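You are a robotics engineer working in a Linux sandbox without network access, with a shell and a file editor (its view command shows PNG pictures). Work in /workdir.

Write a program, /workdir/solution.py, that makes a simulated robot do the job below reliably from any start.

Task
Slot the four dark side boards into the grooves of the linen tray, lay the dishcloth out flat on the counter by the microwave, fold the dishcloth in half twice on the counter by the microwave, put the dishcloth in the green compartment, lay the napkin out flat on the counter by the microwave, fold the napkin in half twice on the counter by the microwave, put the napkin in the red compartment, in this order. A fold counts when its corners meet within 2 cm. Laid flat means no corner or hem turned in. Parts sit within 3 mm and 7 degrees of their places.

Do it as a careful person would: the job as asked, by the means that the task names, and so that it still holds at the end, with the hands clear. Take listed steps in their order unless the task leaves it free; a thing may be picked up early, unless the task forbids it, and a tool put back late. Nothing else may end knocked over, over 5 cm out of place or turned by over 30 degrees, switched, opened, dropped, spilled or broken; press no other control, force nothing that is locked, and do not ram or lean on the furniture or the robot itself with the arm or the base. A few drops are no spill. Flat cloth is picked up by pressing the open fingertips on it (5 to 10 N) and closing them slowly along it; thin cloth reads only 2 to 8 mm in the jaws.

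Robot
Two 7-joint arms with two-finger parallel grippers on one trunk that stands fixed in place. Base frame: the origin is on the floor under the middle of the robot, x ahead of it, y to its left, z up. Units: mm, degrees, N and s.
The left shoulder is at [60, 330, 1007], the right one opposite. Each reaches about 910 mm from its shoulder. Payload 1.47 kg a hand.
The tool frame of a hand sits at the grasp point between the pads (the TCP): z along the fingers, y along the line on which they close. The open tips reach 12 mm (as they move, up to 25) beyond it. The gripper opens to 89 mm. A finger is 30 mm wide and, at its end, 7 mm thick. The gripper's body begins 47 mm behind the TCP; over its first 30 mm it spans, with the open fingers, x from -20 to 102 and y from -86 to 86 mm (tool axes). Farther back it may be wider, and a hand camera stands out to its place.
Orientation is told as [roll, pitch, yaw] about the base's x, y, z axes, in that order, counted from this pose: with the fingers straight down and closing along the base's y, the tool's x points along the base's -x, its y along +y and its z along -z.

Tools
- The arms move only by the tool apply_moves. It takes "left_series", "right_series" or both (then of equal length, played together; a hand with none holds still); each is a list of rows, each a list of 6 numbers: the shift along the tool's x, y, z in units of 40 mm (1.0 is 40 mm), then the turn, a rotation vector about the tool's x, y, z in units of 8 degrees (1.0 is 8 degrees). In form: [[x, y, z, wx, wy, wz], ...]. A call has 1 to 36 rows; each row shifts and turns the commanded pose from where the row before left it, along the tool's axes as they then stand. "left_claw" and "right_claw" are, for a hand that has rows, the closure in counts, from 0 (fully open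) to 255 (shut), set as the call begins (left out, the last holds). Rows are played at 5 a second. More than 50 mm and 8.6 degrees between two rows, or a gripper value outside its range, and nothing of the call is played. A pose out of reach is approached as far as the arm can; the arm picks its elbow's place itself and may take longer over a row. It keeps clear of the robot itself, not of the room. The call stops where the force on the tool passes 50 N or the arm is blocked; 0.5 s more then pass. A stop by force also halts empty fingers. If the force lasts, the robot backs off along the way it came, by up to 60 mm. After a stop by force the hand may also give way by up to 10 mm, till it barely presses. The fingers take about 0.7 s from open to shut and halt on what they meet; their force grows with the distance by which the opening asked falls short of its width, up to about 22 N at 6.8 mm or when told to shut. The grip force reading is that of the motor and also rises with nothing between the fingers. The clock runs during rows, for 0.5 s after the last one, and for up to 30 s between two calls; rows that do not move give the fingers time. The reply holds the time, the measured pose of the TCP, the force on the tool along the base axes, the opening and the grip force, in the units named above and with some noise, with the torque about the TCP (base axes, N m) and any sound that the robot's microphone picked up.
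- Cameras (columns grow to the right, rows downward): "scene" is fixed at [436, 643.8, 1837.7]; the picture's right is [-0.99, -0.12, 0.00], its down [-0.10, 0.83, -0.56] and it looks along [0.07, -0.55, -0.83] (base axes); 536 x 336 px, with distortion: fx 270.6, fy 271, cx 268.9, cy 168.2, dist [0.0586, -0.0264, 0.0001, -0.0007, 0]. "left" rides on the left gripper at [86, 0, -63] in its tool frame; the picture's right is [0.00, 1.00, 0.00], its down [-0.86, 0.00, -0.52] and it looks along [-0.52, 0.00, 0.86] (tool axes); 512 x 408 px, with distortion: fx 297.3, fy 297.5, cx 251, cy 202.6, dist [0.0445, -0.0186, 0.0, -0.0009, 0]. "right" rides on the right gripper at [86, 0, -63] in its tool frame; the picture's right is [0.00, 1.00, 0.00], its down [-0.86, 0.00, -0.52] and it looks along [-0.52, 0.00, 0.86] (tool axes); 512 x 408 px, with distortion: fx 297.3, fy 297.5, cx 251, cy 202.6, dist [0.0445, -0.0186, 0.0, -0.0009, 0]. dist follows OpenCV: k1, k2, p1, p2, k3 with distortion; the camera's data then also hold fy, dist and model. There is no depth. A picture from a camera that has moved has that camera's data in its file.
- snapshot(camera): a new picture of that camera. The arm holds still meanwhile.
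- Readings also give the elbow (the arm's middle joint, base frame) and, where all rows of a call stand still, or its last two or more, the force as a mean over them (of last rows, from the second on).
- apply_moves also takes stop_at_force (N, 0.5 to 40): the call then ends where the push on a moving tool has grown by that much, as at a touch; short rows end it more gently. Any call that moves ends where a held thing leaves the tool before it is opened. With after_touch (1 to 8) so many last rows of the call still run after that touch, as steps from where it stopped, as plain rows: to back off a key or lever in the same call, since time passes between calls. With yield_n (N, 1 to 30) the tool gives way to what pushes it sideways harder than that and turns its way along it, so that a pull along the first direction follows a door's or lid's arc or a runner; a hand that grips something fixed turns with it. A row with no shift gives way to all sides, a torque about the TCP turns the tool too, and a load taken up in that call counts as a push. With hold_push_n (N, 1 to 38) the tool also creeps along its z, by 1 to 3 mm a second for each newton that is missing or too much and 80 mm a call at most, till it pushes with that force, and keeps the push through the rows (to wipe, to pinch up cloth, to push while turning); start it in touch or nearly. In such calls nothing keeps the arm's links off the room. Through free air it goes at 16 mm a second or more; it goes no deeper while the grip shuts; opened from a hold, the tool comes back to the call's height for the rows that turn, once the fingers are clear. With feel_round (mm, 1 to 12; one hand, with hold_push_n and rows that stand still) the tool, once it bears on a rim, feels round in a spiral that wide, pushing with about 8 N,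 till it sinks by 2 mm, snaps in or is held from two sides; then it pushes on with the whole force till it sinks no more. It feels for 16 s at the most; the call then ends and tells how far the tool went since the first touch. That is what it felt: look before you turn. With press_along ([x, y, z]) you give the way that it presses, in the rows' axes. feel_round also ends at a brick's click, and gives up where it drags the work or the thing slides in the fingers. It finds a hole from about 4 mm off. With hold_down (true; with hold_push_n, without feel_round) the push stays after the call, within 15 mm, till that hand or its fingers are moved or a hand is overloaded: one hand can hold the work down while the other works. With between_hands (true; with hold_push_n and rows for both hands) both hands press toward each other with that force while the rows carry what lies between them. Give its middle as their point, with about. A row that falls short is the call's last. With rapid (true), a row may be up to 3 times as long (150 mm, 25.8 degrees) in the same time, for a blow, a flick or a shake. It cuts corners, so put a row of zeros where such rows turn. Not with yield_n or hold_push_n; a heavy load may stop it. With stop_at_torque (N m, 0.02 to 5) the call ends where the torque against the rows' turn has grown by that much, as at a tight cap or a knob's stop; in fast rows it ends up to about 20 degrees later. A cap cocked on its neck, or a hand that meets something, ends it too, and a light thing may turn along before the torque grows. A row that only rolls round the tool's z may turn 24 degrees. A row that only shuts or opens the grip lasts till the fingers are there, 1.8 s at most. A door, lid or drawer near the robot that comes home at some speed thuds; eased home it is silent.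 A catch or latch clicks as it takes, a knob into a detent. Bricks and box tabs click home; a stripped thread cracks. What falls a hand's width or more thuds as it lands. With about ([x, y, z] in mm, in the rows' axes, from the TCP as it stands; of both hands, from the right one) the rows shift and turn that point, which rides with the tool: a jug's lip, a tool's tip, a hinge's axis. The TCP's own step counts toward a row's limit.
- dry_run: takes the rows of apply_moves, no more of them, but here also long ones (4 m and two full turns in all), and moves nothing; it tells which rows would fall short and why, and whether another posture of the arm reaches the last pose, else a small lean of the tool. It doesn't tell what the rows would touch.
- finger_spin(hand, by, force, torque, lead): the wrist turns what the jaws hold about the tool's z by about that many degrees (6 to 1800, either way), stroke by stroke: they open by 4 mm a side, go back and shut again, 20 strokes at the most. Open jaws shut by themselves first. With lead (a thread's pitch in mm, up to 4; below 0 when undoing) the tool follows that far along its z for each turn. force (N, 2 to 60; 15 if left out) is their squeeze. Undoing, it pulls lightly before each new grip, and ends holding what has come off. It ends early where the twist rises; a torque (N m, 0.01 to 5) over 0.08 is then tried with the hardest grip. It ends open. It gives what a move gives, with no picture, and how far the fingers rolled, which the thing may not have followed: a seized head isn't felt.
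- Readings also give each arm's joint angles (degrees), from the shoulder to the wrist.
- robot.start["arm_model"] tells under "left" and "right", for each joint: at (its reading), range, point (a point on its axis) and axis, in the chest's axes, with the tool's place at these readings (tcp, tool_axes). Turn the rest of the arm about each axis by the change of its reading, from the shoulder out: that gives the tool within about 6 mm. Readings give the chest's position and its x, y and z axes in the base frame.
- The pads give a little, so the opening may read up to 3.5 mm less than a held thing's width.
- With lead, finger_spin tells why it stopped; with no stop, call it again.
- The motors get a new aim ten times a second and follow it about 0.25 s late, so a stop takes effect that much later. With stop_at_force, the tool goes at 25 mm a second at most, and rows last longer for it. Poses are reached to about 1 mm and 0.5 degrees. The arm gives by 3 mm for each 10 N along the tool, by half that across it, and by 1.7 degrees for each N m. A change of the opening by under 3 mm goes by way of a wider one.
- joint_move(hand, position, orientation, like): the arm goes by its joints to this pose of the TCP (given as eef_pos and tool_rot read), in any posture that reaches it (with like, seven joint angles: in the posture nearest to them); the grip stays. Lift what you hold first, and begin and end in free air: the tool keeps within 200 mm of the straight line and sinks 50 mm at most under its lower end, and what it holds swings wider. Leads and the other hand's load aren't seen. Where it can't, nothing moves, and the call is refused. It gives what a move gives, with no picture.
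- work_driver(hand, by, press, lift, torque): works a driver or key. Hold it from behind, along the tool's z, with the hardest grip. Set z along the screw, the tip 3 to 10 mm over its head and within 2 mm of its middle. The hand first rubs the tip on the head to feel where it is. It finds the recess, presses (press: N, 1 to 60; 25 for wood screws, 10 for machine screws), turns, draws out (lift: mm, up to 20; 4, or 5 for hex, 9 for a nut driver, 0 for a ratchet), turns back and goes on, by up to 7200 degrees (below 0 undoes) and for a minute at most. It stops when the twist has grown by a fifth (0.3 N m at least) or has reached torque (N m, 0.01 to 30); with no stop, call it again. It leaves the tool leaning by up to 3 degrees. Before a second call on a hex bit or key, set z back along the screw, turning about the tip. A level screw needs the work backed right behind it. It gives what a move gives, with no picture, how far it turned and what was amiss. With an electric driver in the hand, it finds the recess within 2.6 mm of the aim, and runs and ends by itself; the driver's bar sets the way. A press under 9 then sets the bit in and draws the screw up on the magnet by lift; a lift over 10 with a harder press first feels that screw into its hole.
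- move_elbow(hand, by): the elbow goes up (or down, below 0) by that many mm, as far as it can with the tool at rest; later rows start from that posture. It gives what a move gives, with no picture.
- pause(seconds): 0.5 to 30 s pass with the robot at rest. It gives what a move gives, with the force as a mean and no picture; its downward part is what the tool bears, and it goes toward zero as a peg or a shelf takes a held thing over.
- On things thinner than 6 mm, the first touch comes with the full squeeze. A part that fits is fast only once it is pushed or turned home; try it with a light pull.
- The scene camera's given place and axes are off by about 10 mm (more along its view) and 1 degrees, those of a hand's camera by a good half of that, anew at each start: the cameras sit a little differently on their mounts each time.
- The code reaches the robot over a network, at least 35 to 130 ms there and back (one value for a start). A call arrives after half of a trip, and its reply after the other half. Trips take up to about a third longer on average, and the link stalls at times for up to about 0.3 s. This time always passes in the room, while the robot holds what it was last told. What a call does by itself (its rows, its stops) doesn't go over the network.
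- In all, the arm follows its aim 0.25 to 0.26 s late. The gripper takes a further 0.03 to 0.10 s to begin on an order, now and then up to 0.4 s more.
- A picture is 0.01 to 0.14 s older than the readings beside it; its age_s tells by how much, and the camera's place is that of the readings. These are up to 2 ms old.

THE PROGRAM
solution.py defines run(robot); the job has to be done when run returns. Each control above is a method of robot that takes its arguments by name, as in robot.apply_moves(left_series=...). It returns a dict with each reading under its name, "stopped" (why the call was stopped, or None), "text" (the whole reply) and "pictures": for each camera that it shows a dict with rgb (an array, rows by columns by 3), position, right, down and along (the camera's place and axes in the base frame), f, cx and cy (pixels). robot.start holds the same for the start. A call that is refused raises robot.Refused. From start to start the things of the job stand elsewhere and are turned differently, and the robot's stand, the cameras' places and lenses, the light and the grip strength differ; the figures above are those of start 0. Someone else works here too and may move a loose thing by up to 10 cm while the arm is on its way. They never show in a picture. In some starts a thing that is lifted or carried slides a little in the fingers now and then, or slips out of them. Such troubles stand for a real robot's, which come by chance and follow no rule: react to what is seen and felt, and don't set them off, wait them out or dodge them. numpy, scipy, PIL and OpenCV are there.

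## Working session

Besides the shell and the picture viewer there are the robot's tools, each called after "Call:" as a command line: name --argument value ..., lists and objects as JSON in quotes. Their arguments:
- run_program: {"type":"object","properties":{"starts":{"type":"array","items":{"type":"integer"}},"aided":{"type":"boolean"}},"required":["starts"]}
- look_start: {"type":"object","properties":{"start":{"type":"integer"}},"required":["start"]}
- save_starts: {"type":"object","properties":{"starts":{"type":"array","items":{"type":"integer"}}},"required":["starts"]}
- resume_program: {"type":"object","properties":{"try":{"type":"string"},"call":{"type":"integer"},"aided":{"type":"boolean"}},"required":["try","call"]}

Start 0 reads:
clock: 0.0
left_eef_pos: [369.5, 129.5, 1252.1]
left_tool_rot: [0.0, 0.0, 0.0]
left_force: [0.0, 0.1, 0.9]
left_moment: [-0.01, 0.01, -0.03]
left_grip_width: 88.7
left_gripper_force: 0.0
left_joint angles: [45.6, -10.4, -10.2, 79.4, -2.0, 110.8, -145.2]
left_elbow: [65.1, 337.4, 1306.6]
right_eef_pos: [339.5, -195.2, 1204.8]
right_tool_rot: [0.0, 0.0, 0.0]
right_force: [0.3, 0.0, -0.3]
right_moment: [0.01, 0.03, 0.0]
right_grip_width: 88.8
right_gripper_force: 0.0
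right_joint angles: [65.9, -29.8, -24.5, 101.2, -12.4, 105.9, -139.2]
right_elbow: [37.9, -434.2, 1288.2]
chest position: [0.0, 0.1, 1007.1]
chest axes: [[1.0, -0.0002, 0.0], [0.0002, 1.0, 0.0], [0.0, 0.0, 1.0]]
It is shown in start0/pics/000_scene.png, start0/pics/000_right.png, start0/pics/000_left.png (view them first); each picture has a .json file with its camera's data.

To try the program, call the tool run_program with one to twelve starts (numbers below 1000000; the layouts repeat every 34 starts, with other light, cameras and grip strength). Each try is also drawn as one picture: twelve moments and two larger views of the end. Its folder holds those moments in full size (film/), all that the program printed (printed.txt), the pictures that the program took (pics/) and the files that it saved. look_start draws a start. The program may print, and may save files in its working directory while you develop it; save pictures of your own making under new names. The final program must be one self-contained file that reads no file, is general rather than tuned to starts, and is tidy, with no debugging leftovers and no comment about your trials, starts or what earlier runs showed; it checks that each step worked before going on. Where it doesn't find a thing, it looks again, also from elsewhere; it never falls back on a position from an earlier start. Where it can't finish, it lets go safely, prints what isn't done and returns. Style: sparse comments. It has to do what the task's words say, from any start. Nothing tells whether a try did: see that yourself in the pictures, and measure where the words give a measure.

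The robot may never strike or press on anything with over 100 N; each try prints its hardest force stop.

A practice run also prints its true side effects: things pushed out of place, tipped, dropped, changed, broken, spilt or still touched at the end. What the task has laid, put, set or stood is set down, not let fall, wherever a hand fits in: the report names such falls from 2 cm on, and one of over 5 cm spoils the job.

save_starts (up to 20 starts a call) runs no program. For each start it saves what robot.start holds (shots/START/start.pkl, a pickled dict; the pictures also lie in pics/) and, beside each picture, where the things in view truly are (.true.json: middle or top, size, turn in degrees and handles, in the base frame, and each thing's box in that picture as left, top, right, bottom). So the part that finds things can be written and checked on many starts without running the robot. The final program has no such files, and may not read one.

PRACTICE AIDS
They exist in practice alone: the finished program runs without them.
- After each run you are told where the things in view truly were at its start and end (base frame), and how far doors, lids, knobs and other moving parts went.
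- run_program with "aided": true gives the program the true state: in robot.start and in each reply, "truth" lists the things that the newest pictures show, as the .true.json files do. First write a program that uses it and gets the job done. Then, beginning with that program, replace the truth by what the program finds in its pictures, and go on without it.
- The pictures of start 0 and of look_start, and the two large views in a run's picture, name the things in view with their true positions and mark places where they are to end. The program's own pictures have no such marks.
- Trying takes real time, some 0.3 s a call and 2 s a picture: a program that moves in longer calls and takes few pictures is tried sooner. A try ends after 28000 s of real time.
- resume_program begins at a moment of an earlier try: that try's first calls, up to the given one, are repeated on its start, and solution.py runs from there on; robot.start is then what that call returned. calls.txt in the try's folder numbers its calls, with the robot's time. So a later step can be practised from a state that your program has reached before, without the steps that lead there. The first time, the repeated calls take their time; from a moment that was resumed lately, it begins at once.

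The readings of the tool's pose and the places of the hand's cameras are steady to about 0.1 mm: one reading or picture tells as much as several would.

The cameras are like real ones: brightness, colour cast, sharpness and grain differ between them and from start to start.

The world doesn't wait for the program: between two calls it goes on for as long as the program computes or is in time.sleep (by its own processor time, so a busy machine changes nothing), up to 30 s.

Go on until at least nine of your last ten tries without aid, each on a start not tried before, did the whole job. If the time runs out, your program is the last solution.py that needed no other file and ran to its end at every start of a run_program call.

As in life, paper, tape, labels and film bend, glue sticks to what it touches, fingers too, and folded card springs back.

```bash
cd /workdir; ls -laR . | head -50; nproc; free -g; python3 -c "import cv2, scipy, numpy; print(cv2.__version__, scipy.__version__, numpy.__version__)"; for f in start0/pics/*.json; do echo $f; cat $f; echo; done
```

```text
.:
total 16
drwxr-xr-x  4 agent agent 4096 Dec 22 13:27 .
drwxr-xr-x 22 root  root  4096 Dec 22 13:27 ..
drwxr-xr-x  2 agent agent 4096 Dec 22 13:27 pics
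drwxr-xr-x  3 agent agent 4096 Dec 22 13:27 start0

./pics:
total 8
drwxr-xr-x 2 agent agent 4096 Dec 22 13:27 .
drwxr-xr-x 4 agent agent 4096 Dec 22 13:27 ..

./start0:
total 12
drwxr-xr-x 3 agent agent 4096 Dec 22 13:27 .
drwxr-xr-x 4 agent agent 4096 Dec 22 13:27 ..
drwxr-xr-x 2 agent agent 4096 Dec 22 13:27 pics

./start0/pics:
total 804
drwxr-xr-x 2 agent agent   4096 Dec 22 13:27 .
drwxr-xr-x 3 agent agent   4096 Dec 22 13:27 ..
-rw-r--r-- 1 agent agent    270 Jan  1  1970 000_left.json
-rw-r--r-- 1 agent agent 245082 Jan  1  1970 000_left.png
-rw-r--r-- 1 agent agent    271 Jan  1  1970 000_right.json
-rw-r--r-- 1 agent agent 289945 Jan  1  1970 000_right.png
-rw-r--r-- 1 agent agent    275 Jan  1  1970 000_scene.json
-rw-r--r-- 1 agent agent 265624 Jan  1  1970 000_scene.png
2
               total        used        free      shared  buff/cache   available
Mem:               3           0           3           0           0           3
Swap:              0           0           0
4.12.0 1.16.1 2.3.5
start0/pics/000_left.json
{"position": [283.3, 130.1, 1315.0], "right": [0.0013, 1.0, 0.0004], "down": [0.8564, -0.0012, 0.5162], "along": [0.5162, -0.0004, -0.8564], "f": 297.3, "cx": 251.0, "cy": 202.6, "fy": 297.5, "dist": [0.0445, -0.0186, 0.0, -0.0009, 0], "model": "radial", "age_s": 0.073}
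start0/pics/000_right.json
{"position": [252.4, -194.9, 1267.7], "right": [0.0012, 1.0, 0.0002], "down": [0.8562, -0.0011, 0.5166], "along": [0.5166, -0.0004, -0.8562], "f": 297.3, "cx": 251.0, "cy": 202.6, "fy": 297.5, "dist": [0.0445, -0.0186, 0.0, -0.0009, 0], "model": "radial", "age_s": 0.099}
start0/pics/000_scene.json
{"position": [436.0, 643.8, 1837.7], "right": [-0.9926, -0.1215, 0.0], "down": [-0.101, 0.8253, -0.5556], "along": [0.0675, -0.5515, -0.8314], "f": 270.6, "cx": 268.9, "cy": 168.2, "fy": 271.0, "dist": [0.0586, -0.0264, 0.0001, -0.0007, 0], "model": "radial", "age_s": 0.083}
```

View /workdir/start0/pics/000_scene.png

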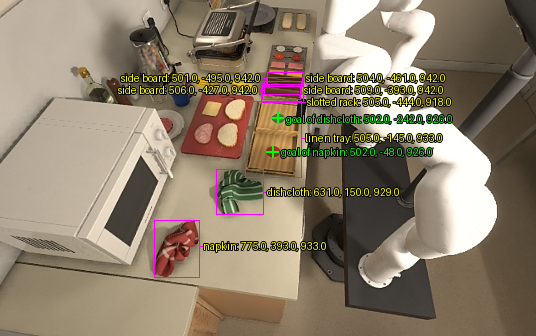

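View /workdir/start0/pics/000_right.png

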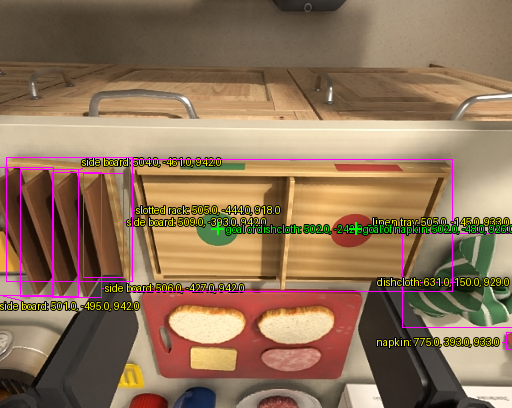

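View /workdir/start0/pics/000_left.png

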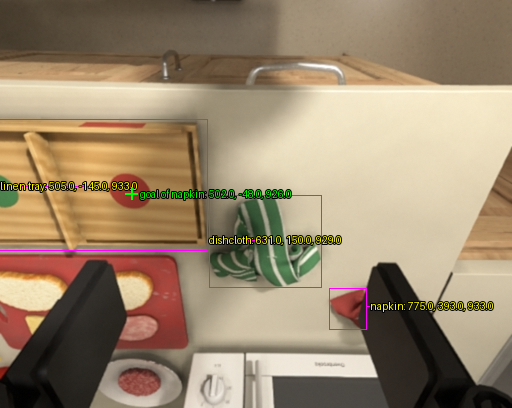

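Call:
save_starts --starts '[0,1,2,3,4,5,6,7,8,9,10,11,12,13,14,15,16,17,18,19]'

```text
shots/0: start.pkl, pics/000_scene.true.json, pics/000_right.true.json, pics/000_left.true.json
shots/1: start.pkl, pics/000_scene.true.json, pics/000_right.true.json, pics/000_left.true.json
shots/2: start.pkl, pics/000_scene.true.json, pics/000_right.true.json, pics/000_left.true.json
shots/3: start.pkl, pics/000_scene.true.json, pics/000_right.true.json, pics/000_left.true.json
shots/4: start.pkl, pics/000_scene.true.json, pics/000_right.true.json, pics/000_left.true.json
shots/5: start.pkl, pics/000_scene.true.json, pics/000_right.true.json, pics/000_left.true.json
shots/6: start.pkl, pics/000_scene.true.json, pics/000_right.true.json, pics/000_left.true.json
shots/7: start.pkl, pics/000_scene.true.json, pics/000_right.true.json, pics/000_left.true.json
shots/8: start.pkl, pics/000_scene.true.json, pics/000_right.true.json, pics/000_left.true.json
shots/9: start.pkl, pics/000_scene.true.json, pics/000_right.true.json, pics/000_left.true.json
shots/10: start.pkl, pics/000_scene.true.json, pics/000_right.true.json, pics/000_left.true.json
shots/11: start.pkl, pics/000_scene.true.json, pics/000_right.true.json, pics/000_left.true.json
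shots/12: start.pkl, pics/000_scene.true.json, pics/000_right.true.json, pics/000_left.true.json
shots/13: start.pkl, pics/000_scene.true.json, pics/000_right.true.json, pics/000_left.true.json
shots/14: start.pkl, pics/000_scene.true.json, pics/000_right.true.json, pics/000_left.true.json
shots/15: start.pkl, pics/000_scene.true.json, pics/000_right.true.json, pics/000_left.true.json
shots/16: start.pkl, pics/000_scene.true.json, pics/000_right.true.json, pics/000_left.true.json
shots/17: start.pkl, pics/000_scene.true.json, pics/000_right.true.json, pics/000_left.true.json
shots/18: start.pkl, pics/000_scene.true.json, pics/000_right.true.json, pics/000_left.true.json
shots/19: start.pkl, pics/000_scene.true.json, pics/000_right.true.json, pics/000_left.true.json
```

```bash
cd /workdir; ls -R shots/0; cat shots/0/pics/*.true.json; python3 -c "
import pickle
s=pickle.load(open('shots/0/start.pkl','rb'))
for k,v in s.items():
    if k=='pictures':
        for c,p in v.items(): print(c,{a:(b if a!='rgb' else b.shape) for a,b in p.items()})
    else: print(k,repr(v))
"
```

```text
shots/0:
pics
start.pkl

shots/0/pics:
000_left.json
000_left.png
000_left.true.json
000_right.json
000_right.png
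000_right.true.json
000_scene.json
000_scene.png
000_scene.true.json
{"time_s": 0.0, "things": [{"name": "side board", "centre": [509.0, -393.0, 942.0], "size": [180.0, 6.0, 54.0], "yaw": -4.0, "tilt": 0, "foot_top_z": [915.0, 969.0]}, {"name": "side board", "centre": [506.0, -427.0, 942.0], "size": [180.0, 6.0, 54.0], "yaw": -4.0, "tilt": 0, "foot_top_z": [915.0, 969.0]}, {"name": "side board", "centre": [504.0, -461.0, 942.0], "size": [180.0, 6.0, 54.0], "yaw": -4.0, "tilt": 0, "foot_top_z": [915.0, 969.0]}, {"name": "side board", "centre": [501.0, -495.0, 942.0], "size": [180.0, 6.0, 54.0], "yaw": -4.0, "tilt": 0, "foot_top_z": [915.0, 969.0]}, {"name": "dishcloth", "centre": [631.0, 150.0, 929.0], "corners": [[650.0, 252.0, 913.0], [591.0, 243.0, 929.0], [532.0, 113.0, 931.0], [687.0, 70.0, 911.0]], "top_z": 985.0, "own_corners": [[591.0, 243.0, 929.0], [699.0, 179.0, 911.0], [693.0, 146.0, 920.0], [516.0, 171.0, 911.0]], "lies_open": 0.26, "box": [209, 195, 321, 287]}, {"name": "counter by the microwave", "top": [630.0, 250.0, 910.0], "size": [500.0, 540.0], "yaw": -90.0}, {"name": "green compartment", "top": [502.0, -242.0, 926.0], "size": [186.0, 184.0], "yaw": -90.0}, {"name": "napkin", "centre": [775.0, 393.0, 933.0], "corners": [[838.0, 426.0, 914.0], [783.0, 490.0, 911.0], [712.0, 366.0, 920.0], [751.0, 288.0, 913.0]], "top_z": 988.0, "own_corners": [[786.0, 369.0, 911.0], [751.0, 288.0, 913.0], [796.0, 324.0, 911.0], [776.0, 477.0, 911.0]], "lies_open": 0.2, "box": [329, 288, 366, 329]}, {"name": "red compartment", "top": [502.0, -48.0, 926.0], "size": [186.0, 184.0], "yaw": -90.0}, {"name": "linen tray", "centre": [505.0, -145.0, 933.0], "size": [406.0, 204.0, 46.0], "yaw": -90.0, "tilt": 0, "foot_top_z": [910.0, 956.0], "box": [-12, 119, 207, 250]}, {"name":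 "slotted rack", "centre": [505.0, -444.0, 918.0], "size": [124.0, 196.0, 16.0], "yaw": -94.0, "tilt": 0, "foot_top_z": [910.0, 926.0]}]}{"time_s": 0.0, "things": [{"name": "side board", "centre": [509.0, -393.0, 942.0], "size": [180.0, 6.0, 54.0], "yaw": -4.0, "tilt": 0, "foot_top_z": [915.0, 969.0], "box": [83, 173, 123, 277]}, {"name": "side board", "centre": [506.0, -427.0, 942.0], "size": [180.0, 6.0, 54.0], "yaw": -4.0, "tilt": 0, "foot_top_z": [915.0, 969.0], "box": [52, 172, 101, 297]}, {"name": "side board", "centre": [504.0, -461.0, 942.0], "size": [180.0, 6.0, 54.0], "yaw": -4.0, "tilt": 0, "foot_top_z": [915.0, 969.0], "box": [20, 169, 78, 296]}, {"name": "side board", "centre": [501.0, -495.0, 942.0], "size": [180.0, 6.0, 54.0], "yaw": -4.0, "tilt": 0, "foot_top_z": [915.0, 969.0], "box": [-11, 167, 53, 295]}, {"name": "dishcloth", "centre": [631.0, 150.0, 929.0], "corners": [[650.0, 252.0, 913.0], [591.0, 243.0, 929.0], [532.0, 113.0, 931.0], [687.0, 70.0, 911.0]], "top_z": 985.0, "own_corners": [[591.0, 243.0, 929.0], [699.0, 179.0, 911.0], [693.0, 146.0, 920.0], [516.0, 171.0, 911.0]], "lies_open": 0.26, "box": [402, 233, 513, 327]}, {"name": "counter by the microwave", "top": [630.0, 250.0, 910.0], "size": [500.0, 540.0], "yaw": -90.0}, {"name": "green compartment", "top": [502.0, -242.0, 926.0], "size": [186.0, 184.0], "yaw": -90.0}, {"name": "napkin", "centre": [775.0, 393.0, 933.0], "corners": [[838.0, 426.0, 914.0], [783.0, 490.0, 911.0], [712.0, 366.0, 920.0], [751.0, 288.0, 913.0]], "top_z": 988.0, "own_corners": [[786.0, 369.0, 911.0], [751.0, 288.0, 913.0], [796.0, 324.0, 911.0], [776.0, 477.0, 911.0]], "lies_open": 0.2, "box": [506, 332, 513, 349]}, {"name": "red compartment", "top": [502.0, -48.0, 926.0], "size": [186.0, 184.0], "yaw": -90.0},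 {"name": "linen tray", "centre": [505.0, -145.0, 933.0], "size": [406.0, 204.0, 46.0], "yaw": -90.0, "tilt": 0, "foot_top_z": [910.0, 956.0], "box": [129, 159, 452, 291]}, {"name": "slotted rack", "centre": [505.0, -444.0, 918.0], "size": [124.0, 196.0, 16.0], "yaw": -94.0, "tilt": 0, "foot_top_z": [910.0, 926.0], "box": [6, 157, 132, 281]}]}{"time_s": 0.0, "things": [{"name": "side board", "centre": [509.0, -393.0, 942.0], "size": [180.0, 6.0, 54.0], "yaw": -4.0, "tilt": 0, "foot_top_z": [915.0, 969.0], "box": [262, 86, 300, 99]}, {"name": "side board", "centre": [506.0, -427.0, 942.0], "size": [180.0, 6.0, 54.0], "yaw": -4.0, "tilt": 0, "foot_top_z": [915.0, 969.0], "box": [264, 81, 301, 94]}, {"name": "side board", "centre": [504.0, -461.0, 942.0], "size": [180.0, 6.0, 54.0], "yaw": -4.0, "tilt": 0, "foot_top_z": [915.0, 969.0], "box": [266, 77, 302, 86]}, {"name": "side board", "centre": [501.0, -495.0, 942.0], "size": [180.0, 6.0, 54.0], "yaw": -4.0, "tilt": 0, "foot_top_z": [915.0, 969.0], "box": [267, 72, 303, 84]}, {"name": "dishcloth", "centre": [631.0, 150.0, 929.0], "corners": [[650.0, 252.0, 913.0], [591.0, 243.0, 929.0], [532.0, 113.0, 931.0], [687.0, 70.0, 911.0]], "top_z": 985.0, "own_corners": [[591.0, 243.0, 929.0], [699.0, 179.0, 911.0], [693.0, 146.0, 920.0], [516.0, 171.0, 911.0]], "lies_open": 0.26, "box": [216, 169, 263, 214]}, {"name": "counter by the microwave", "top": [630.0, 250.0, 910.0], "size": [500.0, 540.0], "yaw": -90.0}, {"name": "green compartment", "top": [502.0, -242.0, 926.0], "size": [186.0, 184.0], "yaw": -90.0}, {"name": "napkin", "centre": [775.0, 393.0, 933.0], "corners": [[838.0, 426.0, 914.0], [783.0, 490.0, 911.0], [712.0, 366.0, 920.0], [751.0, 288.0, 913.0]], "top_z": 988.0, "own_corners": [[786.0, 369.0, 911.0], [751.0, 288.0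, 913.0], [796.0, 324.0, 911.0], [776.0, 477.0, 911.0]], "lies_open": 0.2, "box": [154, 220, 199, 277]}, {"name": "red compartment", "top": [502.0, -48.0, 926.0], "size": [186.0, 184.0], "yaw": -90.0}, {"name": "linen tray", "centre": [505.0, -145.0, 933.0], "size": [406.0, 204.0, 46.0], "yaw": -90.0, "tilt": 0, "foot_top_z": [910.0, 956.0], "box": [245, 101, 301, 177]}, {"name": "slotted rack", "centre": [505.0, -444.0, 918.0], "size": [124.0, 196.0, 16.0], "yaw": -94.0, "tilt": 0, "foot_top_z": [910.0, 926.0], "box": [261, 84, 303, 102]}]}stopped None
text 'clock: 0.0\nleft_eef_pos: [369.5, 129.5, 1252.1]\nleft_tool_rot: [0.0, 0.0, 0.0]\nleft_force: [0.0, 0.1, 0.9]\nleft_moment: [-0.01, 0.01, -0.03]\nleft_grip_width: 88.7\nleft_gripper_force: 0.0\nleft_joint angles: [45.6, -10.4, -10.2, 79.4, -2.0, 110.8, -145.2]\nleft_elbow: [65.1, 337.4, 1306.6]\nright_eef_pos: [339.5, -195.2, 1204.8]\nright_tool_rot: [0.0, 0.0, 0.0]\nright_force: [0.3, 0.0, -0.3]\nright_moment: [0.01, 0.03, 0.0]\nright_grip_width: 88.8\nright_gripper_force: 0.0\nright_joint angles: [65.9, -29.8, -24.5, 101.2, -12.4, 105.9, -139.2]\nright_elbow: [37.9, -434.2, 1288.2]\nchest position: [0.0, 0.1, 1007.1]\nchest axes: [[1.0, -0.0002, 0.0], [0.0002, 1.0, 0.0], [0.0, 0.0, 1.0]]'
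clock 0.0
left_eef_pos [369.5, 129.5, 1252.1]
left_tool_rot [0.0, 0.0, 0.0]
left_force [0.0, 0.1, 0.9]
left_moment [-0.01, 0.01, -0.03]
left_grip_width 88.7
left_gripper_force 0.0
left_joint angles [45.6, -10.4, -10.2, 79.4, -2.0, 110.8, -145.2]
left_elbow [65.1, 337.4, 1306.6]
right_eef_pos [339.5, -195.2, 1204.8]
right_tool_rot [0.0, 0.0, 0.0]
right_force [0.3, 0.0, -0.3]
right_moment [0.01, 0.03, 0.0]
right_grip_width 88.8
right_gripper_force 0.0
right_joint angles [65.9, -29.8, -24.5, 101.2, -12.4, 105.9, -139.2]
right_elbow [37.9, -434.2, 1288.2]
chest position [0.0, 0.1, 1007.1]
chest axes [[1.0, -0.0002, 0.0], [0.0002, 1.0, 0.0], [0.0, 0.0, 1.0]]
scene {'position': array([ 436. ,  643.8, 1837.7]), 'right': array([-0.9926, -0.1215,  0.    ]), 'down': array([-0.101 ,  0.8253, -0.5556]), 'along': array([ 0.0675, -0.5515, -0.8314]), 'f': 270.6, 'cx': 268.9, 'cy': 168.2, 'fy': 271.0, 'dist': array([ 0.0586, -0.0264,  0.0001, -0.0007,  0.    ]), 'model': 'radial', 'age_s': 0.083, 'rgb': (336, 536, 3)}
right {'position': array([ 252.4, -194.9, 1267.7]), 'right': array([1.2e-03, 1.0e+00, 2.0e-04]), 'down': array([ 0.8562, -0.0011,  0.5166]), 'along': array([ 5.166e-01, -4.000e-04, -8.562e-01]), 'f': 297.3, 'cx': 251.0, 'cy': 202.6, 'fy': 297.5, 'dist': array([ 0.0445, -0.0186,  0.    , -0.0009,  0.    ]), 'model': 'radial', 'age_s': 0.099, 'rgb': (408, 512, 3)}
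left {'position': array([ 283.3,  130.1, 1315. ]), 'right': array([1.3e-03, 1.0e+00, 4.0e-04]), 'down': array([ 0.8564, -0.0012,  0.5162]), 'along': array([ 5.162e-01, -4.000e-04, -8.564e-01]), 'f': 297.3, 'cx': 251.0, 'cy': 202.6, 'fy': 297.5, 'dist': array([ 0.0445, -0.0186,  0.    , -0.0009,  0.    ]), 'model': 'radial', 'age_s': 0.073, 'rgb': (408, 512, 3)}
arm_model {'left': {'at': [45.6, -10.39, -10.24, 79.38, -1.98, 110.83, -145.2], 'range': [[-175.0, 175.0], [-116.0, 118.0], [-175.0, 175.0], [-3.0, 181.0], [-175.0, 175.0], [-95.0, 178.0], [-175.0, 175.0]], 'point': [[60.0, 330.0, 0.0], [60.0, 330.0, 0.0], [23.0, 367.8, 288.2], [65.3, 338.0, 297.5], [306.9, 173.1, 491.7], [306.9, 173.1, 491.7], [369.3, 129.7, 394.8]], 'axis': [[0.0, 0.0, -1.0], [0.7145, 0.6996, 0.0], [0.1262, -0.1288, -0.9836], [0.5807, 0.8135, -0.0321], [-0.7672, 0.5337, -0.3557], [0.571, 0.821, 0.0001], [-0.0002, 0.0, 1.0]], 'slides': [False, False, False, False, False, False, False], 'tcp': [369.4, 129.7, 245.0], 'tool_axes': [[-1.0, 0.0003, -0.0002], [0.0003, 1.0, 0.0], [0.0002, 0.0, -1.0]]}, 'right': {'at': [65.85, -29.76, -24.55, 101.23, -12.39, 105.88, -139.2], 'range': [[-175.0, 175.0], [-116.0, 118.0], [-175.0, 175.0], [-3.0, 181.0], [-175.0, 175.0], [-95.0, 178.0], [-175.0, 175.0]], 'point': [[60.0, -330.0, 0.0], [60.0, -330.0, 0.0], [0.5, -462.7, 254.4], [37.4, -433.8, 278.1], [282.0, -244.7, 444.6], [282.0, -244.7, 444.6], [339.5, -195.1, 347.6]], 'axis': [[0.0, 0.0, 1.0], [-0.9125, 0.4091, 0.0], [-0.2031, -0.4529, 0.8681], [-0.6824, 0.7013, 0.2062], [0.7283, 0.6282, 0.2737], [-0.6532, 0.7572, -0.0002], [0.0002, -0.0001, -1.0]], 'slides': [False, False, False, False, False, False, False], 'tcp': [339.6, -195.1, 197.8], 'tool_axes': [[-1.0, 0.0003, -0.0002], [0.0003, 1.0, -0.0001], [0.0002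, -0.0001, -1.0]]}}
```

Call:
save_starts --starts '[20,21,22,23,24,25,26,27,28,29,30,31,32,33]'

```text
shots/20: start.pkl, pics/000_scene.true.json, pics/000_right.true.json, pics/000_left.true.json
shots/21: start.pkl, pics/000_scene.true.json, pics/000_right.true.json, pics/000_left.true.json
shots/22: start.pkl, pics/000_scene.true.json, pics/000_right.true.json, pics/000_left.true.json
shots/23: start.pkl, pics/000_scene.true.json, pics/000_right.true.json, pics/000_left.true.json
shots/24: start.pkl, pics/000_scene.true.json, pics/000_right.true.json, pics/000_left.true.json
shots/25: start.pkl, pics/000_scene.true.json, pics/000_right.true.json, pics/000_left.true.json
shots/26: start.pkl, pics/000_scene.true.json, pics/000_right.true.json, pics/000_left.true.json
shots/27: start.pkl, pics/000_scene.true.json, pics/000_right.true.json, pics/000_left.true.json
shots/28: start.pkl, pics/000_scene.true.json, pics/000_right.true.json, pics/000_left.true.json
shots/29: start.pkl, pics/000_scene.true.json, pics/000_right.true.json, pics/000_left.true.json
shots/30: start.pkl, pics/000_scene.true.json, pics/000_right.true.json, pics/000_left.true.json
shots/31: start.pkl, pics/000_scene.true.json, pics/000_right.true.json, pics/000_left.true.json
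shots/32: start.pkl, pics/000_scene.true.json, pics/000_right.true.json, pics/000_left.true.json
shots/33: start.pkl, pics/000_scene.true.json, pics/000_right.true.json, pics/000_left.true.json
```

```bash
cd /workdir; mkdir -p dev; cat > dev/summ.py <<'E'
import json,pickle,numpy as np,cv2
ims=[]
for s in range(34):
    d={}
    bs=[]
    for c in ['scene','left','right']:
        t=json.load(open(f'shots/{s}/pics/000_{c}.true.json'))
        for th in t['things']:
            if th['name']=='side board':
                if th['centre'] not in [b['centre'] for b in bs]: bs.append(th)
            else: d[th['name']]=th
    st=pickle.load(open(f'shots/{s}/start.pkl','rb'))
    f=lambda n:(d[n].get('centre',d[n].get('top')),d[n].get('yaw',d[n].get('lies_open')))
    print(s,'tray',f('linen tray'),d['linen tray']['size'],'rack',f('slotted rack'),'cnt',f('counter by the microwave'),d['counter by the microwave']['size'],'dish',f('dishcloth'),'nap',f('napkin'),'green',f('green compartment')[0], bs[0]['size'],len(bs),set(d)-{'linen tray','slotted rack','counter by the microwave','dishcloth','napkin','green compartment','red compartment'})
    print('    ',st['left_eef_pos'],st['right_eef_pos'],st['pictures']['scene']['position'],st['chest position'])
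    ims.append(st['pictures']['scene']['rgb'])
for k in range(3):
    sub=ims[k*12:k*12+12]
    while len(sub)<12: sub.append(np.zeros_like(ims[0]))
    m=np.vstack([np.hstack(sub[i*3:i*3+3]) for i in range(4)])
    cv2.imwrite(f'dev/scenes{k}.png',m[...,::-1])
E
python3 dev/summ.py
```

```text
0 tray ([505.0, -145.0, 933.0], -90.0) [406.0, 204.0, 46.0] rack ([505.0, -444.0, 918.0], -94.0) cnt ([630.0, 250.0, 910.0], -90.0) [500.0, 540.0] dish ([631.0, 150.0, 929.0], 0.26) nap ([775.0, 393.0, 933.0], 0.2) green [502.0, -242.0, 926.0] [180.0, 6.0, 54.0] 4 set()
     [369.5, 129.5, 1252.1] [339.5, -195.2, 1204.8] [ 436.   643.8 1837.7] [0.0, 0.1, 1007.1]
1 tray ([505.0, -145.0, 933.0], -90.0) [406.0, 204.0, 46.0] rack ([499.0, -431.0, 918.0], -93.0) cnt ([630.0, 250.0, 910.0], -90.0) [500.0, 540.0] dish ([631.0, 150.0, 929.0], 0.26) nap ([775.0, 393.0, 933.0], 0.2) green [502.0, -242.0, 926.0] [180.0, 6.0, 54.0] 4 set()
     [365.6, 140.3, 1244.8] [351.0, -174.0, 1240.4] [ 427.6 -846.1 1578.3] [-0.1, -0.1, 1007.0]
2 tray ([505.0, -145.0, 933.0], -90.0) [406.0, 204.0, 46.0] rack ([501.0, -439.0, 918.0], -85.0) cnt ([630.0, 250.0, 910.0], -90.0) [500.0, 540.0] dish ([631.0, 150.0, 929.0], 0.26) nap ([775.0, 393.0, 933.0], 0.2) green [502.0, -242.0, 926.0] [180.0, 6.0, 54.0] 4 set()
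     [360.0, 154.0, 1168.2] [337.2, -199.2, 1204.4] [1085.6  553.1 1683.2] [-0.0, 0.1, 1006.9]
3 tray ([555.0, -95.0, 933.0], -90.0) [406.0, 204.0, 46.0] rack ([535.0, -387.0, 918.0], -85.0) cnt ([680.0, 300.0, 910.0], -90.0) [500.0, 540.0] dish ([681.0, 200.0, 929.0], 0.26) nap ([825.0, 443.0, 933.0], 0.2) green [552.0, -192.0, 926.0] [180.0, 6.0, 54.0] 4 set()
     [348.0, 180.3, 1204.7] [354.4, -166.4, 1208.3] [ 605.7  764.5 1772.8] [-0.0, -0.1, 1007.0]
4 tray ([505.0, -145.0, 933.0], -90.0) [406.0, 204.0, 46.0] rack ([507.0, -434.0, 918.0], -88.0) cnt ([630.0, 250.0, 910.0], -90.0) [500.0, 540.0] dish ([631.0, 150.0, 929.0], 0.26) nap ([775.0, 393.0, 933.0], 0.2) green [502.0, -242.0, 926.0] [180.0, 6.0, 54.0] 4 set()
     [369.4, 130.3, 1213.7] [348.8, -178.0, 1229.5] [ 776.3  753.7 1676.1] [-0.2, 0.1, 1007.1]
5 tray ([455.0, -95.0, 933.0], -90.0) [406.0, 204.0, 46.0] rack ([455.0, -382.0, 918.0], -86.0) cnt ([580.0, 300.0, 910.0], -90.0) [500.0, 540.0] dish ([581.0, 200.0, 929.0], 0.26) nap ([725.0, 443.0, 933.0], 0.2) green [452.0, -192.0, 926.0] [180.0, 6.0, 54.0] 4 {'bread slice'}
     [365.5, 140.7, 1219.1] [358.7, -157.0, 1200.6] [ 956.   450.4 1848.6] [-0.1, -0.1, 1006.9]
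6 tray ([505.0, -145.0, 933.0], -90.0) [406.0, 204.0, 46.0] rack ([489.0, -432.0, 918.0], -90.0) cnt ([630.0, 250.0, 910.0], -90.0) [500.0, 540.0] dish ([631.0, 150.0, 929.0], 0.26) nap ([775.0, 393.0, 933.0], 0.2) green [502.0, -242.0, 926.0] [180.0, 6.0, 54.0] 4 set()
     [376.8, 106.3, 1185.4] [342.1, -190.3, 1187.5] [1123.1  363.  1778.8] [0.0, 0.0, 1007.1]
7 tray ([555.0, -95.0, 933.0], -90.0) [406.0, 204.0, 46.0] rack ([538.0, -395.0, 918.0], -92.0) cnt ([680.0, 300.0, 910.0], -90.0) [500.0, 540.0] dish ([681.0, 200.0, 929.0], 0.26) nap ([825.0, 443.0, 933.0], 0.2) green [552.0, -192.0, 926.0] [180.0, 6.0, 54.0] 4 set()
     [355.7, 163.1, 1257.2] [357.5, -159.8, 1213.3] [ 688.8 -518.  1892.2] [-0.0, -0.1, 1006.9]
8 tray ([555.0, -95.0, 933.0], -90.0) [406.0, 204.0, 46.0] rack ([532.0, -404.0, 918.0], -89.0) cnt ([680.0, 300.0, 910.0], -90.0) [500.0, 540.0] dish ([681.0, 200.0, 929.0], 0.26) nap ([825.0, 443.0, 933.0], 0.2) green [552.0, -192.0, 926.0] [180.0, 6.0, 54.0] 4 set()
     [365.6, 140.3, 1181.7] [353.4, -168.5, 1185.2] [ 833.  -529.9 1854.8] [0.1, -0.1, 1007.2]
9 tray ([505.0, -145.0, 933.0], -90.0) [406.0, 204.0, 46.0] rack ([518.0, -437.0, 918.0], -87.0) cnt ([630.0, 250.0, 910.0], -90.0) [500.0, 540.0] dish ([631.0, 150.0, 929.0], 0.26) nap ([775.0, 393.0, 933.0], 0.2) green [502.0, -242.0, 926.0] [180.0, 6.0, 54.0] 4 {'bread slice'}
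     [377.1, 104.7, 1206.9] [362.7, -146.8, 1195.9] [ 685.9  799.9 1647.5] [-0.0, -0.1, 1007.0]Traceback (most recent call last):
  File "/workdir/dev/summ.py", line 14, in <module>
    print(s,'tray',f('linen tray'),d['linen tray']['size'],'rack',f('slotted rack'),'cnt',f('counter by the microwave'),d['counter by the microwave']['size'],'dish',f('dishcloth'),'nap',f('napkin'),'green',f('green compartment')[0], bs[0]['size'],len(bs),set(d)-{'linen tray','slotted rack','counter by the microwave','dishcloth','napkin','green compartment','red compartment'})
                   ~^^^^^^^^^^^^^^
  File "/workdir/dev/summ.py", line 13, in <lambda>
    f=lambda n:(d[n].get('centre',d[n].get('top')),d[n].get('yaw',d[n].get('lies_open')))
                ~^^^
KeyError: 'linen tray'
```

View /workdir/dev/scenes0.png

```text
The path /workdir/dev/scenes0.png does not exist. Please provide a valid path.
```

```bash
cd /workdir; python3 - <<'E'
import re
s=open('dev/summ.py').read()
s=s.replace("f=lambda n:(d[n].get('centre',d[n].get('top')),d[n].get('yaw',d[n].get('lies_open')))","f=lambda n:(d[n].get('centre',d[n].get('top')),d[n].get('yaw',d[n].get('lies_open'))) if n in d else None")
s=s.replace("d['linen tray']['size'],","").replace("d['counter by the microwave']['size'],","").replace(" bs[0]['size'],","")
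open('dev/summ.py','w').write(s)
E
python3 dev/summ.py | sed 's/\.0//g' | tail -n +21
```

```text
10 tray None rack None cnt ([630, 250, 910], -90) dish ([631, 150, 929], 0.26) nap ([775, 393, 933], 0.2) green [502, -242, 926] 4 {'cheddar strip', 'ham strip', 'tomato slice', 'mozzarella slice', 'filling tray'}
     [372.4, 121.8, 1214.8] [331.8, -623.8, 1191.1] [ 277.7 -852.1 2215.3] [-0, -0, 1007]
11 tray ([505, -145, 933], -90) rack None cnt ([630, 250, 910], -90) dish ([631, 150, 929], 0.26) nap ([775, 393, 933], 0.2) green [502, -242, 926] 4 set()
     [372.4, 120.6, 1183.4] [295.8, -123.3, 1271] [ 943.5  692.5 1655. ] [0.1, 0.1, 1007.2]
12 tray ([555, -95, 933], -90) rack None cnt ([680, 300, 910], -90) dish ([681, 200, 929], 0.26) nap ([825, 443, 933], 0.2) green [552, -192, 926] 4 set()
     [353.8, 167.7, 1168.2] [304.6, -99.6, 1249] [ 834.6 -573.5 1815.9] [0, 0.1, 1007]
13 tray None rack None cnt ([630, 250, 910], -90) dish ([631, 150, 929], 0.26) nap ([775, 393, 933], 0.2) green [502, -242, 926] 4 {'cheddar strip', 'ham strip', 'tomato slice', 'mozzarella slice', 'filling tray'}
     [364.4, 143.5, 1207.9] [331.5, -624.7, 1179.3] [ 758.  -771.  1821.6] [0.1, -0.1, 1006.9]
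14 tray ([455, -195, 933], -90) rack ([458, -490, 918], -85) cnt ([580, 200, 910], -90) dish ([581, 100, 929], 0.26) nap ([725, 343, 933], 0.2) green [452, -292, 926] 4 {'bread slice'}
     [387.4, 55.6, 1227.3] [327.9, -214, 1200.7] [ 299.9 -899.7 1571.3] [0.1, -0, 1006.9]
15 tray ([455, -95, 933], -90) rack ([438, -400, 918], -93) cnt ([580, 300, 910], -90) dish ([581, 200, 929], 0.26) nap ([725, 443, 933], 0.2) green [452, -192, 926] 4 {'bread slice', 'plastic board'}
     [366.6, 137.4, 1235.2] [362.3, -148.7, 1180.9] [ 677.7 -798.9 2112.8] [-0, -0.1, 1006.9]
16 tray ([505, -145, 933], -90) rack ([497, -439, 918], -90) cnt ([630, 250, 910], -90) dish ([631, 150, 929], 0.26) nap ([775, 393, 933], 0.2) green [502, -242, 926] 4 set()
     [376.5, 107.7, 1173.7] [339, -196, 1207.8] [1131.3  -76.3 1859.3] [-0, 0, 1006.9]
17 tray ([505, -145, 933], -90) rack None cnt ([630, 250, 910], -90) dish ([631, 150, 929], 0.26) nap ([775, 393, 933], 0.2) green [502, -242, 926] 4 set()
     [364.8, 142.5, 1229.9] [359.5, -155.5, 1262.8] [ 480.2 -930.2 2052.3] [0, -0.1, 1006.9]
18 tray ([505, -145, 933], -90) rack None cnt ([630, 250, 910], -90) dish ([631, 150, 929], 0.26) nap ([775, 393, 933], 0.2) green [502, -242, 926] 4 set()
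     [381.6, 88, 1196.7] [347.7, -179.9, 1261] [1048.7  485.7 1771.5] [0, 0.1, 1006.9]
19 tray ([505, -145, 933], -90) rack None cnt ([630, 250, 910], -90) dish ([631, 150, 929], 0.26) nap ([775, 393, 933], 0.2) green [502, -242, 926] 4 set()
     [364.3, 143.4, 1181.4] [297.2, -119.7, 1260.5] [ 515.4 -759.9 1724.4] [0.2, -0.1, 1007.2]
20 tray ([555, -95, 933], -90) rack ([551, -387, 918], -86) cnt ([680, 300, 910], -90) dish ([681, 200, 929], 0.26) nap ([825, 443, 933], 0.2) green [552, -192, 926] 4 set()
     [369.1, 130.8, 1171.1] [354, -167.5, 1170.5] [ 290.4 -716.4 1645.8] [-0, 0, 1007]
21 tray ([505, -145, 933], -90) rack ([507, -436, 918], -88) cnt ([630, 250, 910], -90) dish ([631, 150, 929], 0.26) nap ([775, 393, 933], 0.2) green [502, -242, 926] 4 set()
     [367.4, 135.3, 1252] [337.9, -197.9, 1224.5] [ 944.   711.4 1629.4] [0, -0, 1006.9]
22 tray ([505, -145, 933], -90) rack ([501, -446, 918], -91) cnt ([630, 250, 910], -90) dish ([631, 150, 929], 0.26) nap ([775, 393, 933], 0.2) green [502, -242, 926] 4 {'bread slice', 'middle cabinet drawer', 'cheddar strip'}
     [359.9, 153.9, 1200.1] [419.9, -267.4, 1165.1] [ 817.6  749.3 1663.3] [-0.2, -0, 1007.1]
23 tray ([555, -95, 933], -90) rack None cnt ([680, 300, 910], -90) dish ([681, 200, 929], 0.26) nap ([825, 443, 933], 0.2) green [552, -192, 926] 4 set()
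     [363.7, 145, 1189.4] [304.3, -100.2, 1259.9] [ 393.4  652.9 1854.1] [0.1, -0, 1006.9]
24 tray ([505, -145, 933], -90) rack ([525, -437, 918], -89) cnt ([630, 250, 910], -90) dish ([631, 150, 929], 0.26) nap ([775, 393, 933], 0.2) green [502, -242, 926] 4 {'bread slice'}
     [379.5, 96.5, 1212.9] [352.9, -170.3, 1167] [1114.7  183.4 1854.6] [0, -0, 1007]
25 tray ([555, -95, 933], -90) rack ([541, -390, 918], -96) cnt ([680, 300, 910], -90) dish ([681, 200, 929], 0.26) nap ([825, 443, 933], 0.2) green [552, -192, 926] 4 set()
     [367.5, 135.6, 1218.4] [363.5, -145.2, 1245.7] [1188.9  519.9 1700.8] [-0.1, -0.1, 1007.1]
26 tray ([505, -145, 933], -90) rack ([509, -454, 918], -90) cnt ([630, 250, 910], -90) dish ([631, 150, 929], 0.26) nap ([775, 393, 933], 0.2) green [502, -242, 926] 4 set()
     [374.4, 113.8, 1175.8] [347.6, -180.3, 1218] [1128.9 -171.5 1856. ] [-0.1, 0.1, 1007.1]
27 tray ([505, -145, 933], -90) rack ([518, -440, 918], -91) cnt ([630, 250, 910], -90) dish ([631, 150, 929], 0.26) nap ([775, 393, 933], 0.2) green [502, -242, 926] 4 {'bread slice'}
     [371.1, 125.3, 1230.7] [352.2, -170.9, 1186.9] [ 476.8 -828.7 1622. ] [-0, -0.1, 1007.1]
28 tray None rack None cnt ([630, 250, 910], -90) dish ([631, 150, 929], 0.26) nap ([775, 393, 933], 0.2) green [502, -242, 926] 4 {'cheddar strip', 'ham strip', 'tomato slice', 'mozzarella slice', 'filling tray'}
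     [363.4, 146, 1169.7] [332.2, -623.7, 1194] [ 331.7 -715.8 1884.6] [0.1, 0.1, 1007]
29 tray ([505, -145, 933], -90) rack None cnt ([630, 250, 910], -90) dish ([631, 150, 929], 0.26) nap ([775, 393, 933], 0.2) green [502, -242, 926] 4 set()
     [307.4, 90.3, 1254.9] [292.6, -130.7, 1269.3] [ 821.2 -541.  1866.5] [0, 0, 1007.2]
30 tray ([455, -95, 933], -90) rack ([452, -388, 918], -90) cnt ([580, 300, 910], -90) dish ([581, 200, 929], 0.26) nap ([725, 443, 933], 0.2) green [452, -192, 926] 4 {'bread slice'}
     [362.5, 148, 1201.1] [357.5, -159.8, 1216] [ 684.8 -642.8 1753.3] [-0.1, -0.1, 1007.1]
31 tray ([505, -145, 933], -90) rack ([488, -435, 918], -89) cnt ([630, 250, 910], -90) dish ([631, 150, 929], 0.26) nap ([775, 393, 933], 0.2) green [502, -242, 926] 4 set()
     [378.9, 97.7, 1232.6] [332.6, -207.2, 1255.4] [ 317.7  847.  1560.3] [-0.2, -0.3, 1006.9]
32 tray ([505, -145, 933], -90) rack ([474, -438, 918], -90) cnt ([630, 250, 910], -90) dish ([631, 150, 929], 0.26) nap ([775, 393, 933], 0.2) green [502, -242, 926] 4 set()
     [293.9, 127.9, 1271.4] [338.4, -196.5, 1244.8] [ 616.1  562.8 1897.3] [0, 0.1, 1007.1]
33 tray ([505, -45, 933], -90) rack None cnt ([630, 350, 910], -90) dish ([631, 250, 929], 0.26) nap ([775, 493, 933], 0.2) green [502, -142, 926] 4 set()
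     [331.2, 209.1, 1214.1] [312.2, -72.1, 1242] [1043.7  805.2 2096.8] [0.2, 0.1, 1007.1]
```

View /workdir/dev/scenes0.png

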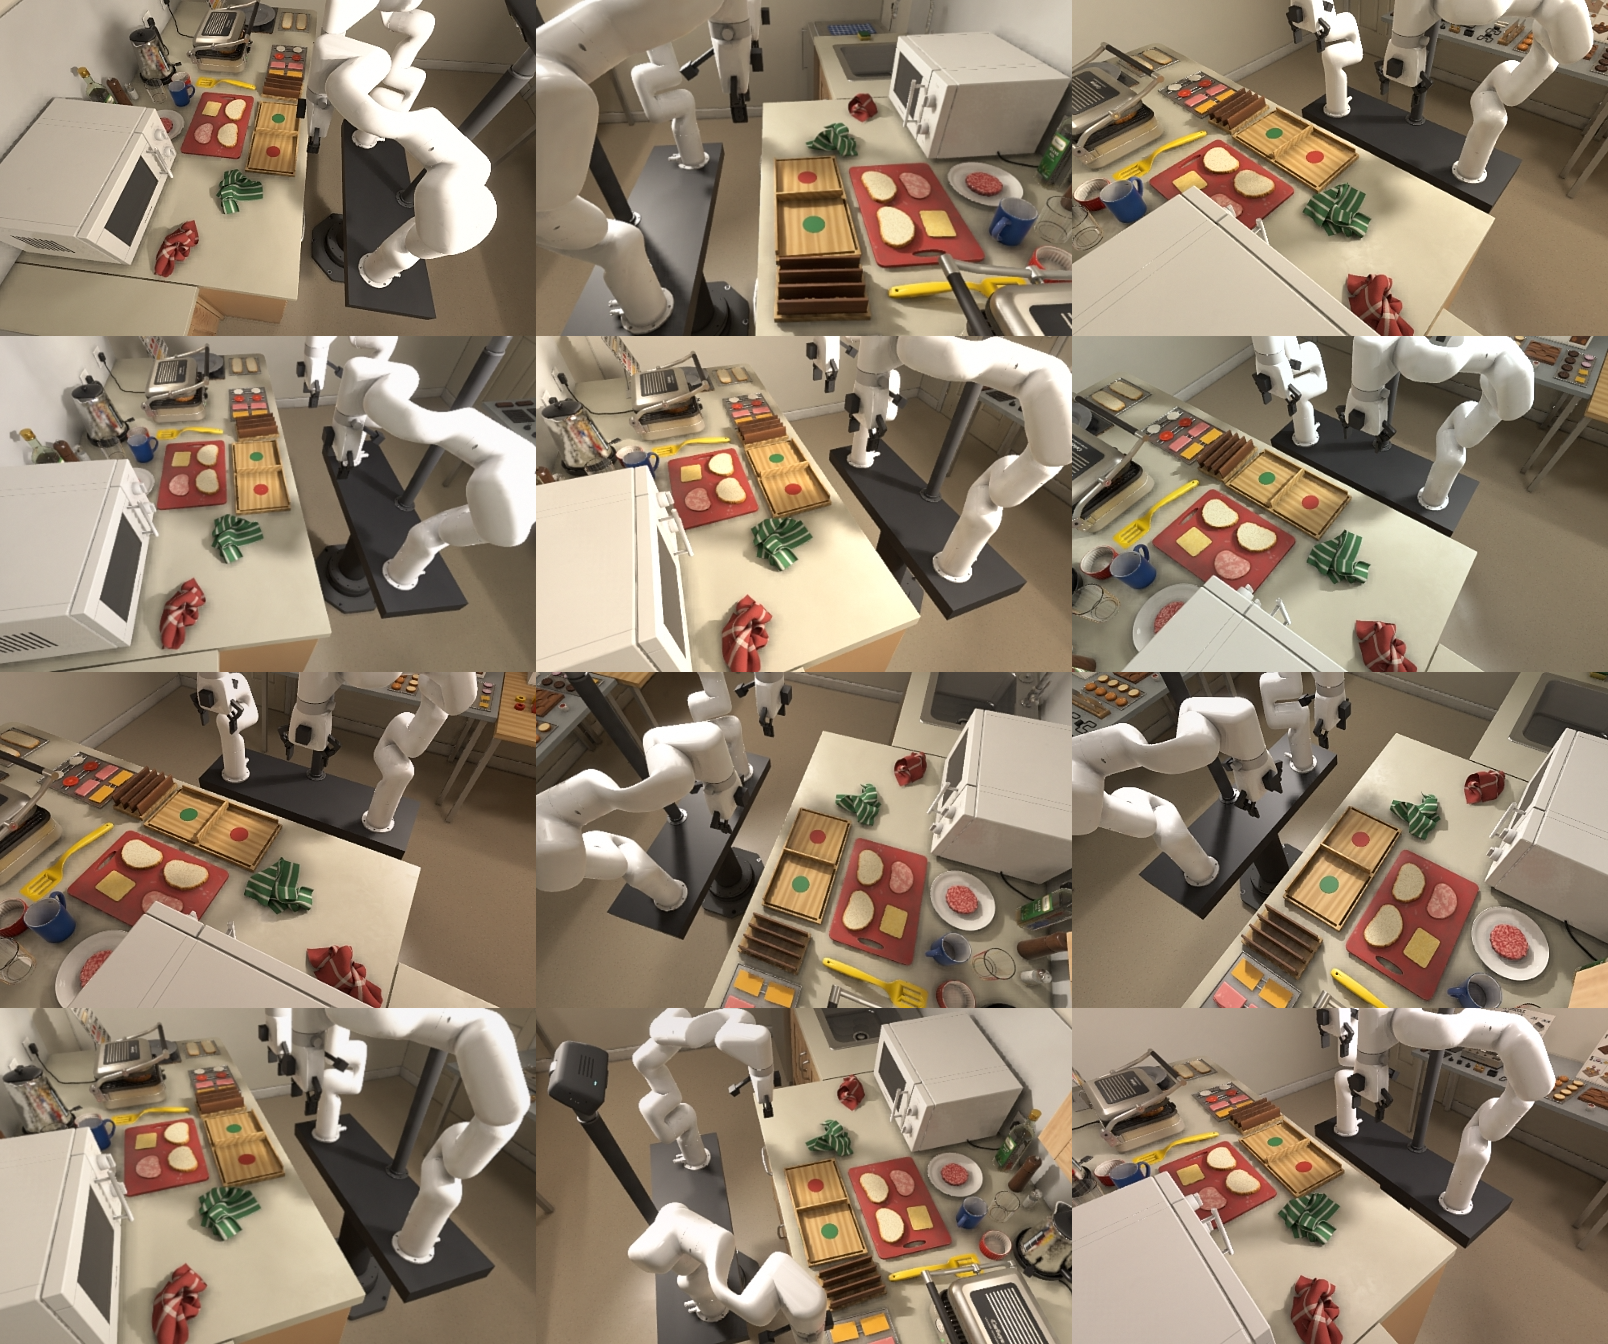

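```bash
cd /workdir; python3 - <<'E'
import cv2,numpy as np,json
a=cv2.imread('shots/0/pics/000_right.png');b=cv2.imread('shots/0/pics/000_left.png')
cv2.imwrite('dev/v.png',np.vstack([cv2.resize(a[140:340],None,fx=3,fy=3,interpolation=cv2.INTER_CUBIC),cv2.resize(b[100:340],None,fx=3,fy=3,interpolation=cv2.INTER_CUBIC)]))
for s in range(34):
    t=json.load(open(f'shots/{s}/pics/000_scene.true.json'))
    c=[x for x in t['things'] if x['name']=='counter by the microwave'][0]['top']
    print(s,[ (np.array(x['own_corners'])-np.array(c)).astype(int)[:2].tolist() for x in t['things'] if 'own_corners' in x], [(x['centre'],x['yaw']) for x in t['things'] if x['name']=='side board'][:1])
E
```

```text
0 [[[-39, -7, 19], [69, -71, 1]], [[156, 119, 1], [121, 38, 3]]] [([509.0, -393.0, 942.0], -4.0)]
1 [[[-39, -7, 19], [68, -71, 1]], [[156, 119, 1], [121, 38, 3]]] [([502.0, -380.0, 942.0], -3.0)]
2 [[[-39, -7, 19], [69, -71, 1]], [[156, 119, 1], [121, 38, 3]]] [([497.0, -388.0, 942.0], 5.0)]
3 [[[-39, -7, 19], [69, -71, 1]], [[156, 119, 1], [121, 38, 3]]] [([530.0, -336.0, 942.0], 5.0)]
4 [[[-39, -7, 19], [68, -71, 1]], [[156, 119, 1], [121, 38, 3]]] [([505.0, -383.0, 942.0], 2.0)]
5 [[[-39, -7, 19], [68, -71, 1]], [[156, 119, 1], [121, 38, 3]]] [([451.0, -331.0, 942.0], 4.0)]
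6 [[[-39, -7, 19], [68, -71, 1]], [[156, 119, 1], [121, 38, 3]]] [([489.0, -381.0, 942.0], 0.0)]
7 [[[-39, -7, 19], [69, -71, 1]], [[156, 119, 1], [121, 38, 3]]] [([539.0, -344.0, 942.0], -2.0)]
8 [[[-39, -7, 19], [69, -71, 1]], [[156, 119, 1], [121, 38, 3]]] [([531.0, -353.0, 942.0], 1.0)]
9 [[[-39, -7, 19], [69, -71, 1]], [[156, 119, 1], [121, 38, 3]]] [([516.0, -386.0, 942.0], 3.0)]
10 [[[-39, -7, 19], [68, -71, 1]], [[156, 119, 1], [121, 38, 3]]] [([516.0, -386.0, 942.0], 4.0)]
11 [[[-39, -7, 19], [69, -71, 1]], [[156, 119, 1], [121, 38, 3]]] [([477.0, -389.0, 942.0], 1.0)]
12 [[[-39, -7, 19], [69, -71, 1]], [[156, 119, 1], [121, 38, 3]]] [([525.0, -346.0, 942.0], 3.0)]
13 [[[-39, -7, 19], [69, -71, 1]], [[156, 119, 1], [121, 38, 3]]] [([499.0, -389.0, 942.0], 4.0)]
14 [[[-39, -7, 19], [68, -71, 1]], [[156, 119, 1], [121, 38, 3]]] [([454.0, -439.0, 942.0], 5.0)]
15 [[[-39, -7, 19], [69, -71, 1]], [[156, 119, 1], [121, 38, 3]]] [([441.0, -349.0, 942.0], -3.0)]
16 [[[-39, -7, 19], [69, -71, 1]], [[156, 119, 1], [121, 38, 3]]] [([497.0, -388.0, 942.0], 0.0)]
17 [[[-39, -7, 19], [69, -71, 1]], [[156, 119, 1], [121, 38, 3]]] [([482.0, -389.0, 942.0], 4.0)]
18 [[[-39, -7, 19], [68, -71, 1]], [[156, 119, 1], [121, 38, 3]]] [([500.0, -395.0, 942.0], -3.0)]
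19 [[[-39, -7, 19], [68, -71, 1]], [[156, 119, 1], [121, 38, 3]]] [([481.0, -387.0, 942.0], 5.0)]
20 [[[-39, -7, 19], [69, -71, 1]], [[156, 119, 1], [121, 38, 3]]] [([547.0, -336.0, 942.0], 4.0)]
21 [[[-39, -7, 19], [69, -71, 1]], [[156, 119, 1], [121, 38, 3]]] [([505.0, -385.0, 942.0], 2.0)]
22 [[[-39, -7, 19], [69, -71, 1]], [[156, 119, 1], [121, 38, 3]]] [([503.0, -395.0, 942.0], -1.0)]
23 [[[-39, -7, 19], [69, -71, 1]], [[156, 119, 1], [121, 38, 3]]] [([531.0, -350.0, 942.0], 1.0)]
24 [[[-39, -7, 19], [69, -71, 1]], [[156, 119, 1], [121, 38, 3]]] [([523.0, -386.0, 942.0], 1.0)]
25 [[[-39, -7, 19], [69, -71, 1]], [[156, 119, 1], [121, 38, 3]]] [([547.0, -339.0, 942.0], -6.0)]
26 [[[-39, -7, 19], [68, -71, 1]], [[156, 119, 1], [121, 38, 3]]] [([509.0, -403.0, 942.0], 0.0)]
27 [[[-39, -7, 19], [68, -71, 1]], [[156, 119, 1], [121, 38, 3]]] [([519.0, -389.0, 942.0], -1.0)]
28 [[[-39, -7, 19], [69, -71, 1]], [[156, 119, 1], [121, 38, 3]]] [([507.0, -382.0, 942.0], -2.0)]
29 [[[-39, -7, 19], [69, -71, 1]], [[156, 119, 1], [121, 38, 3]]] [([498.0, -393.0, 942.0], 5.0)]
30 [[[-39, -7, 19], [69, -71, 1]], [[156, 119, 1], [121, 38, 3]]] [([452.0, -337.0, 942.0], 0.0)]
31 [[[-39, -7, 19], [69, -71, 1]], [[156, 119, 1], [121, 38, 3]]] [([487.0, -384.0, 942.0], 1.0)]
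32 [[[-39, -7, 19], [69, -71, 1]], [[156, 119, 1], [121, 38, 3]]] [([475.0, -387.0, 942.0], 0.0)]
33 [[[-39, -7, 19], [68, -71, 1]], [[156, 119, 1], [121, 38, 3]]] [([516.0, -280.0, 942.0], 2.0)]
```

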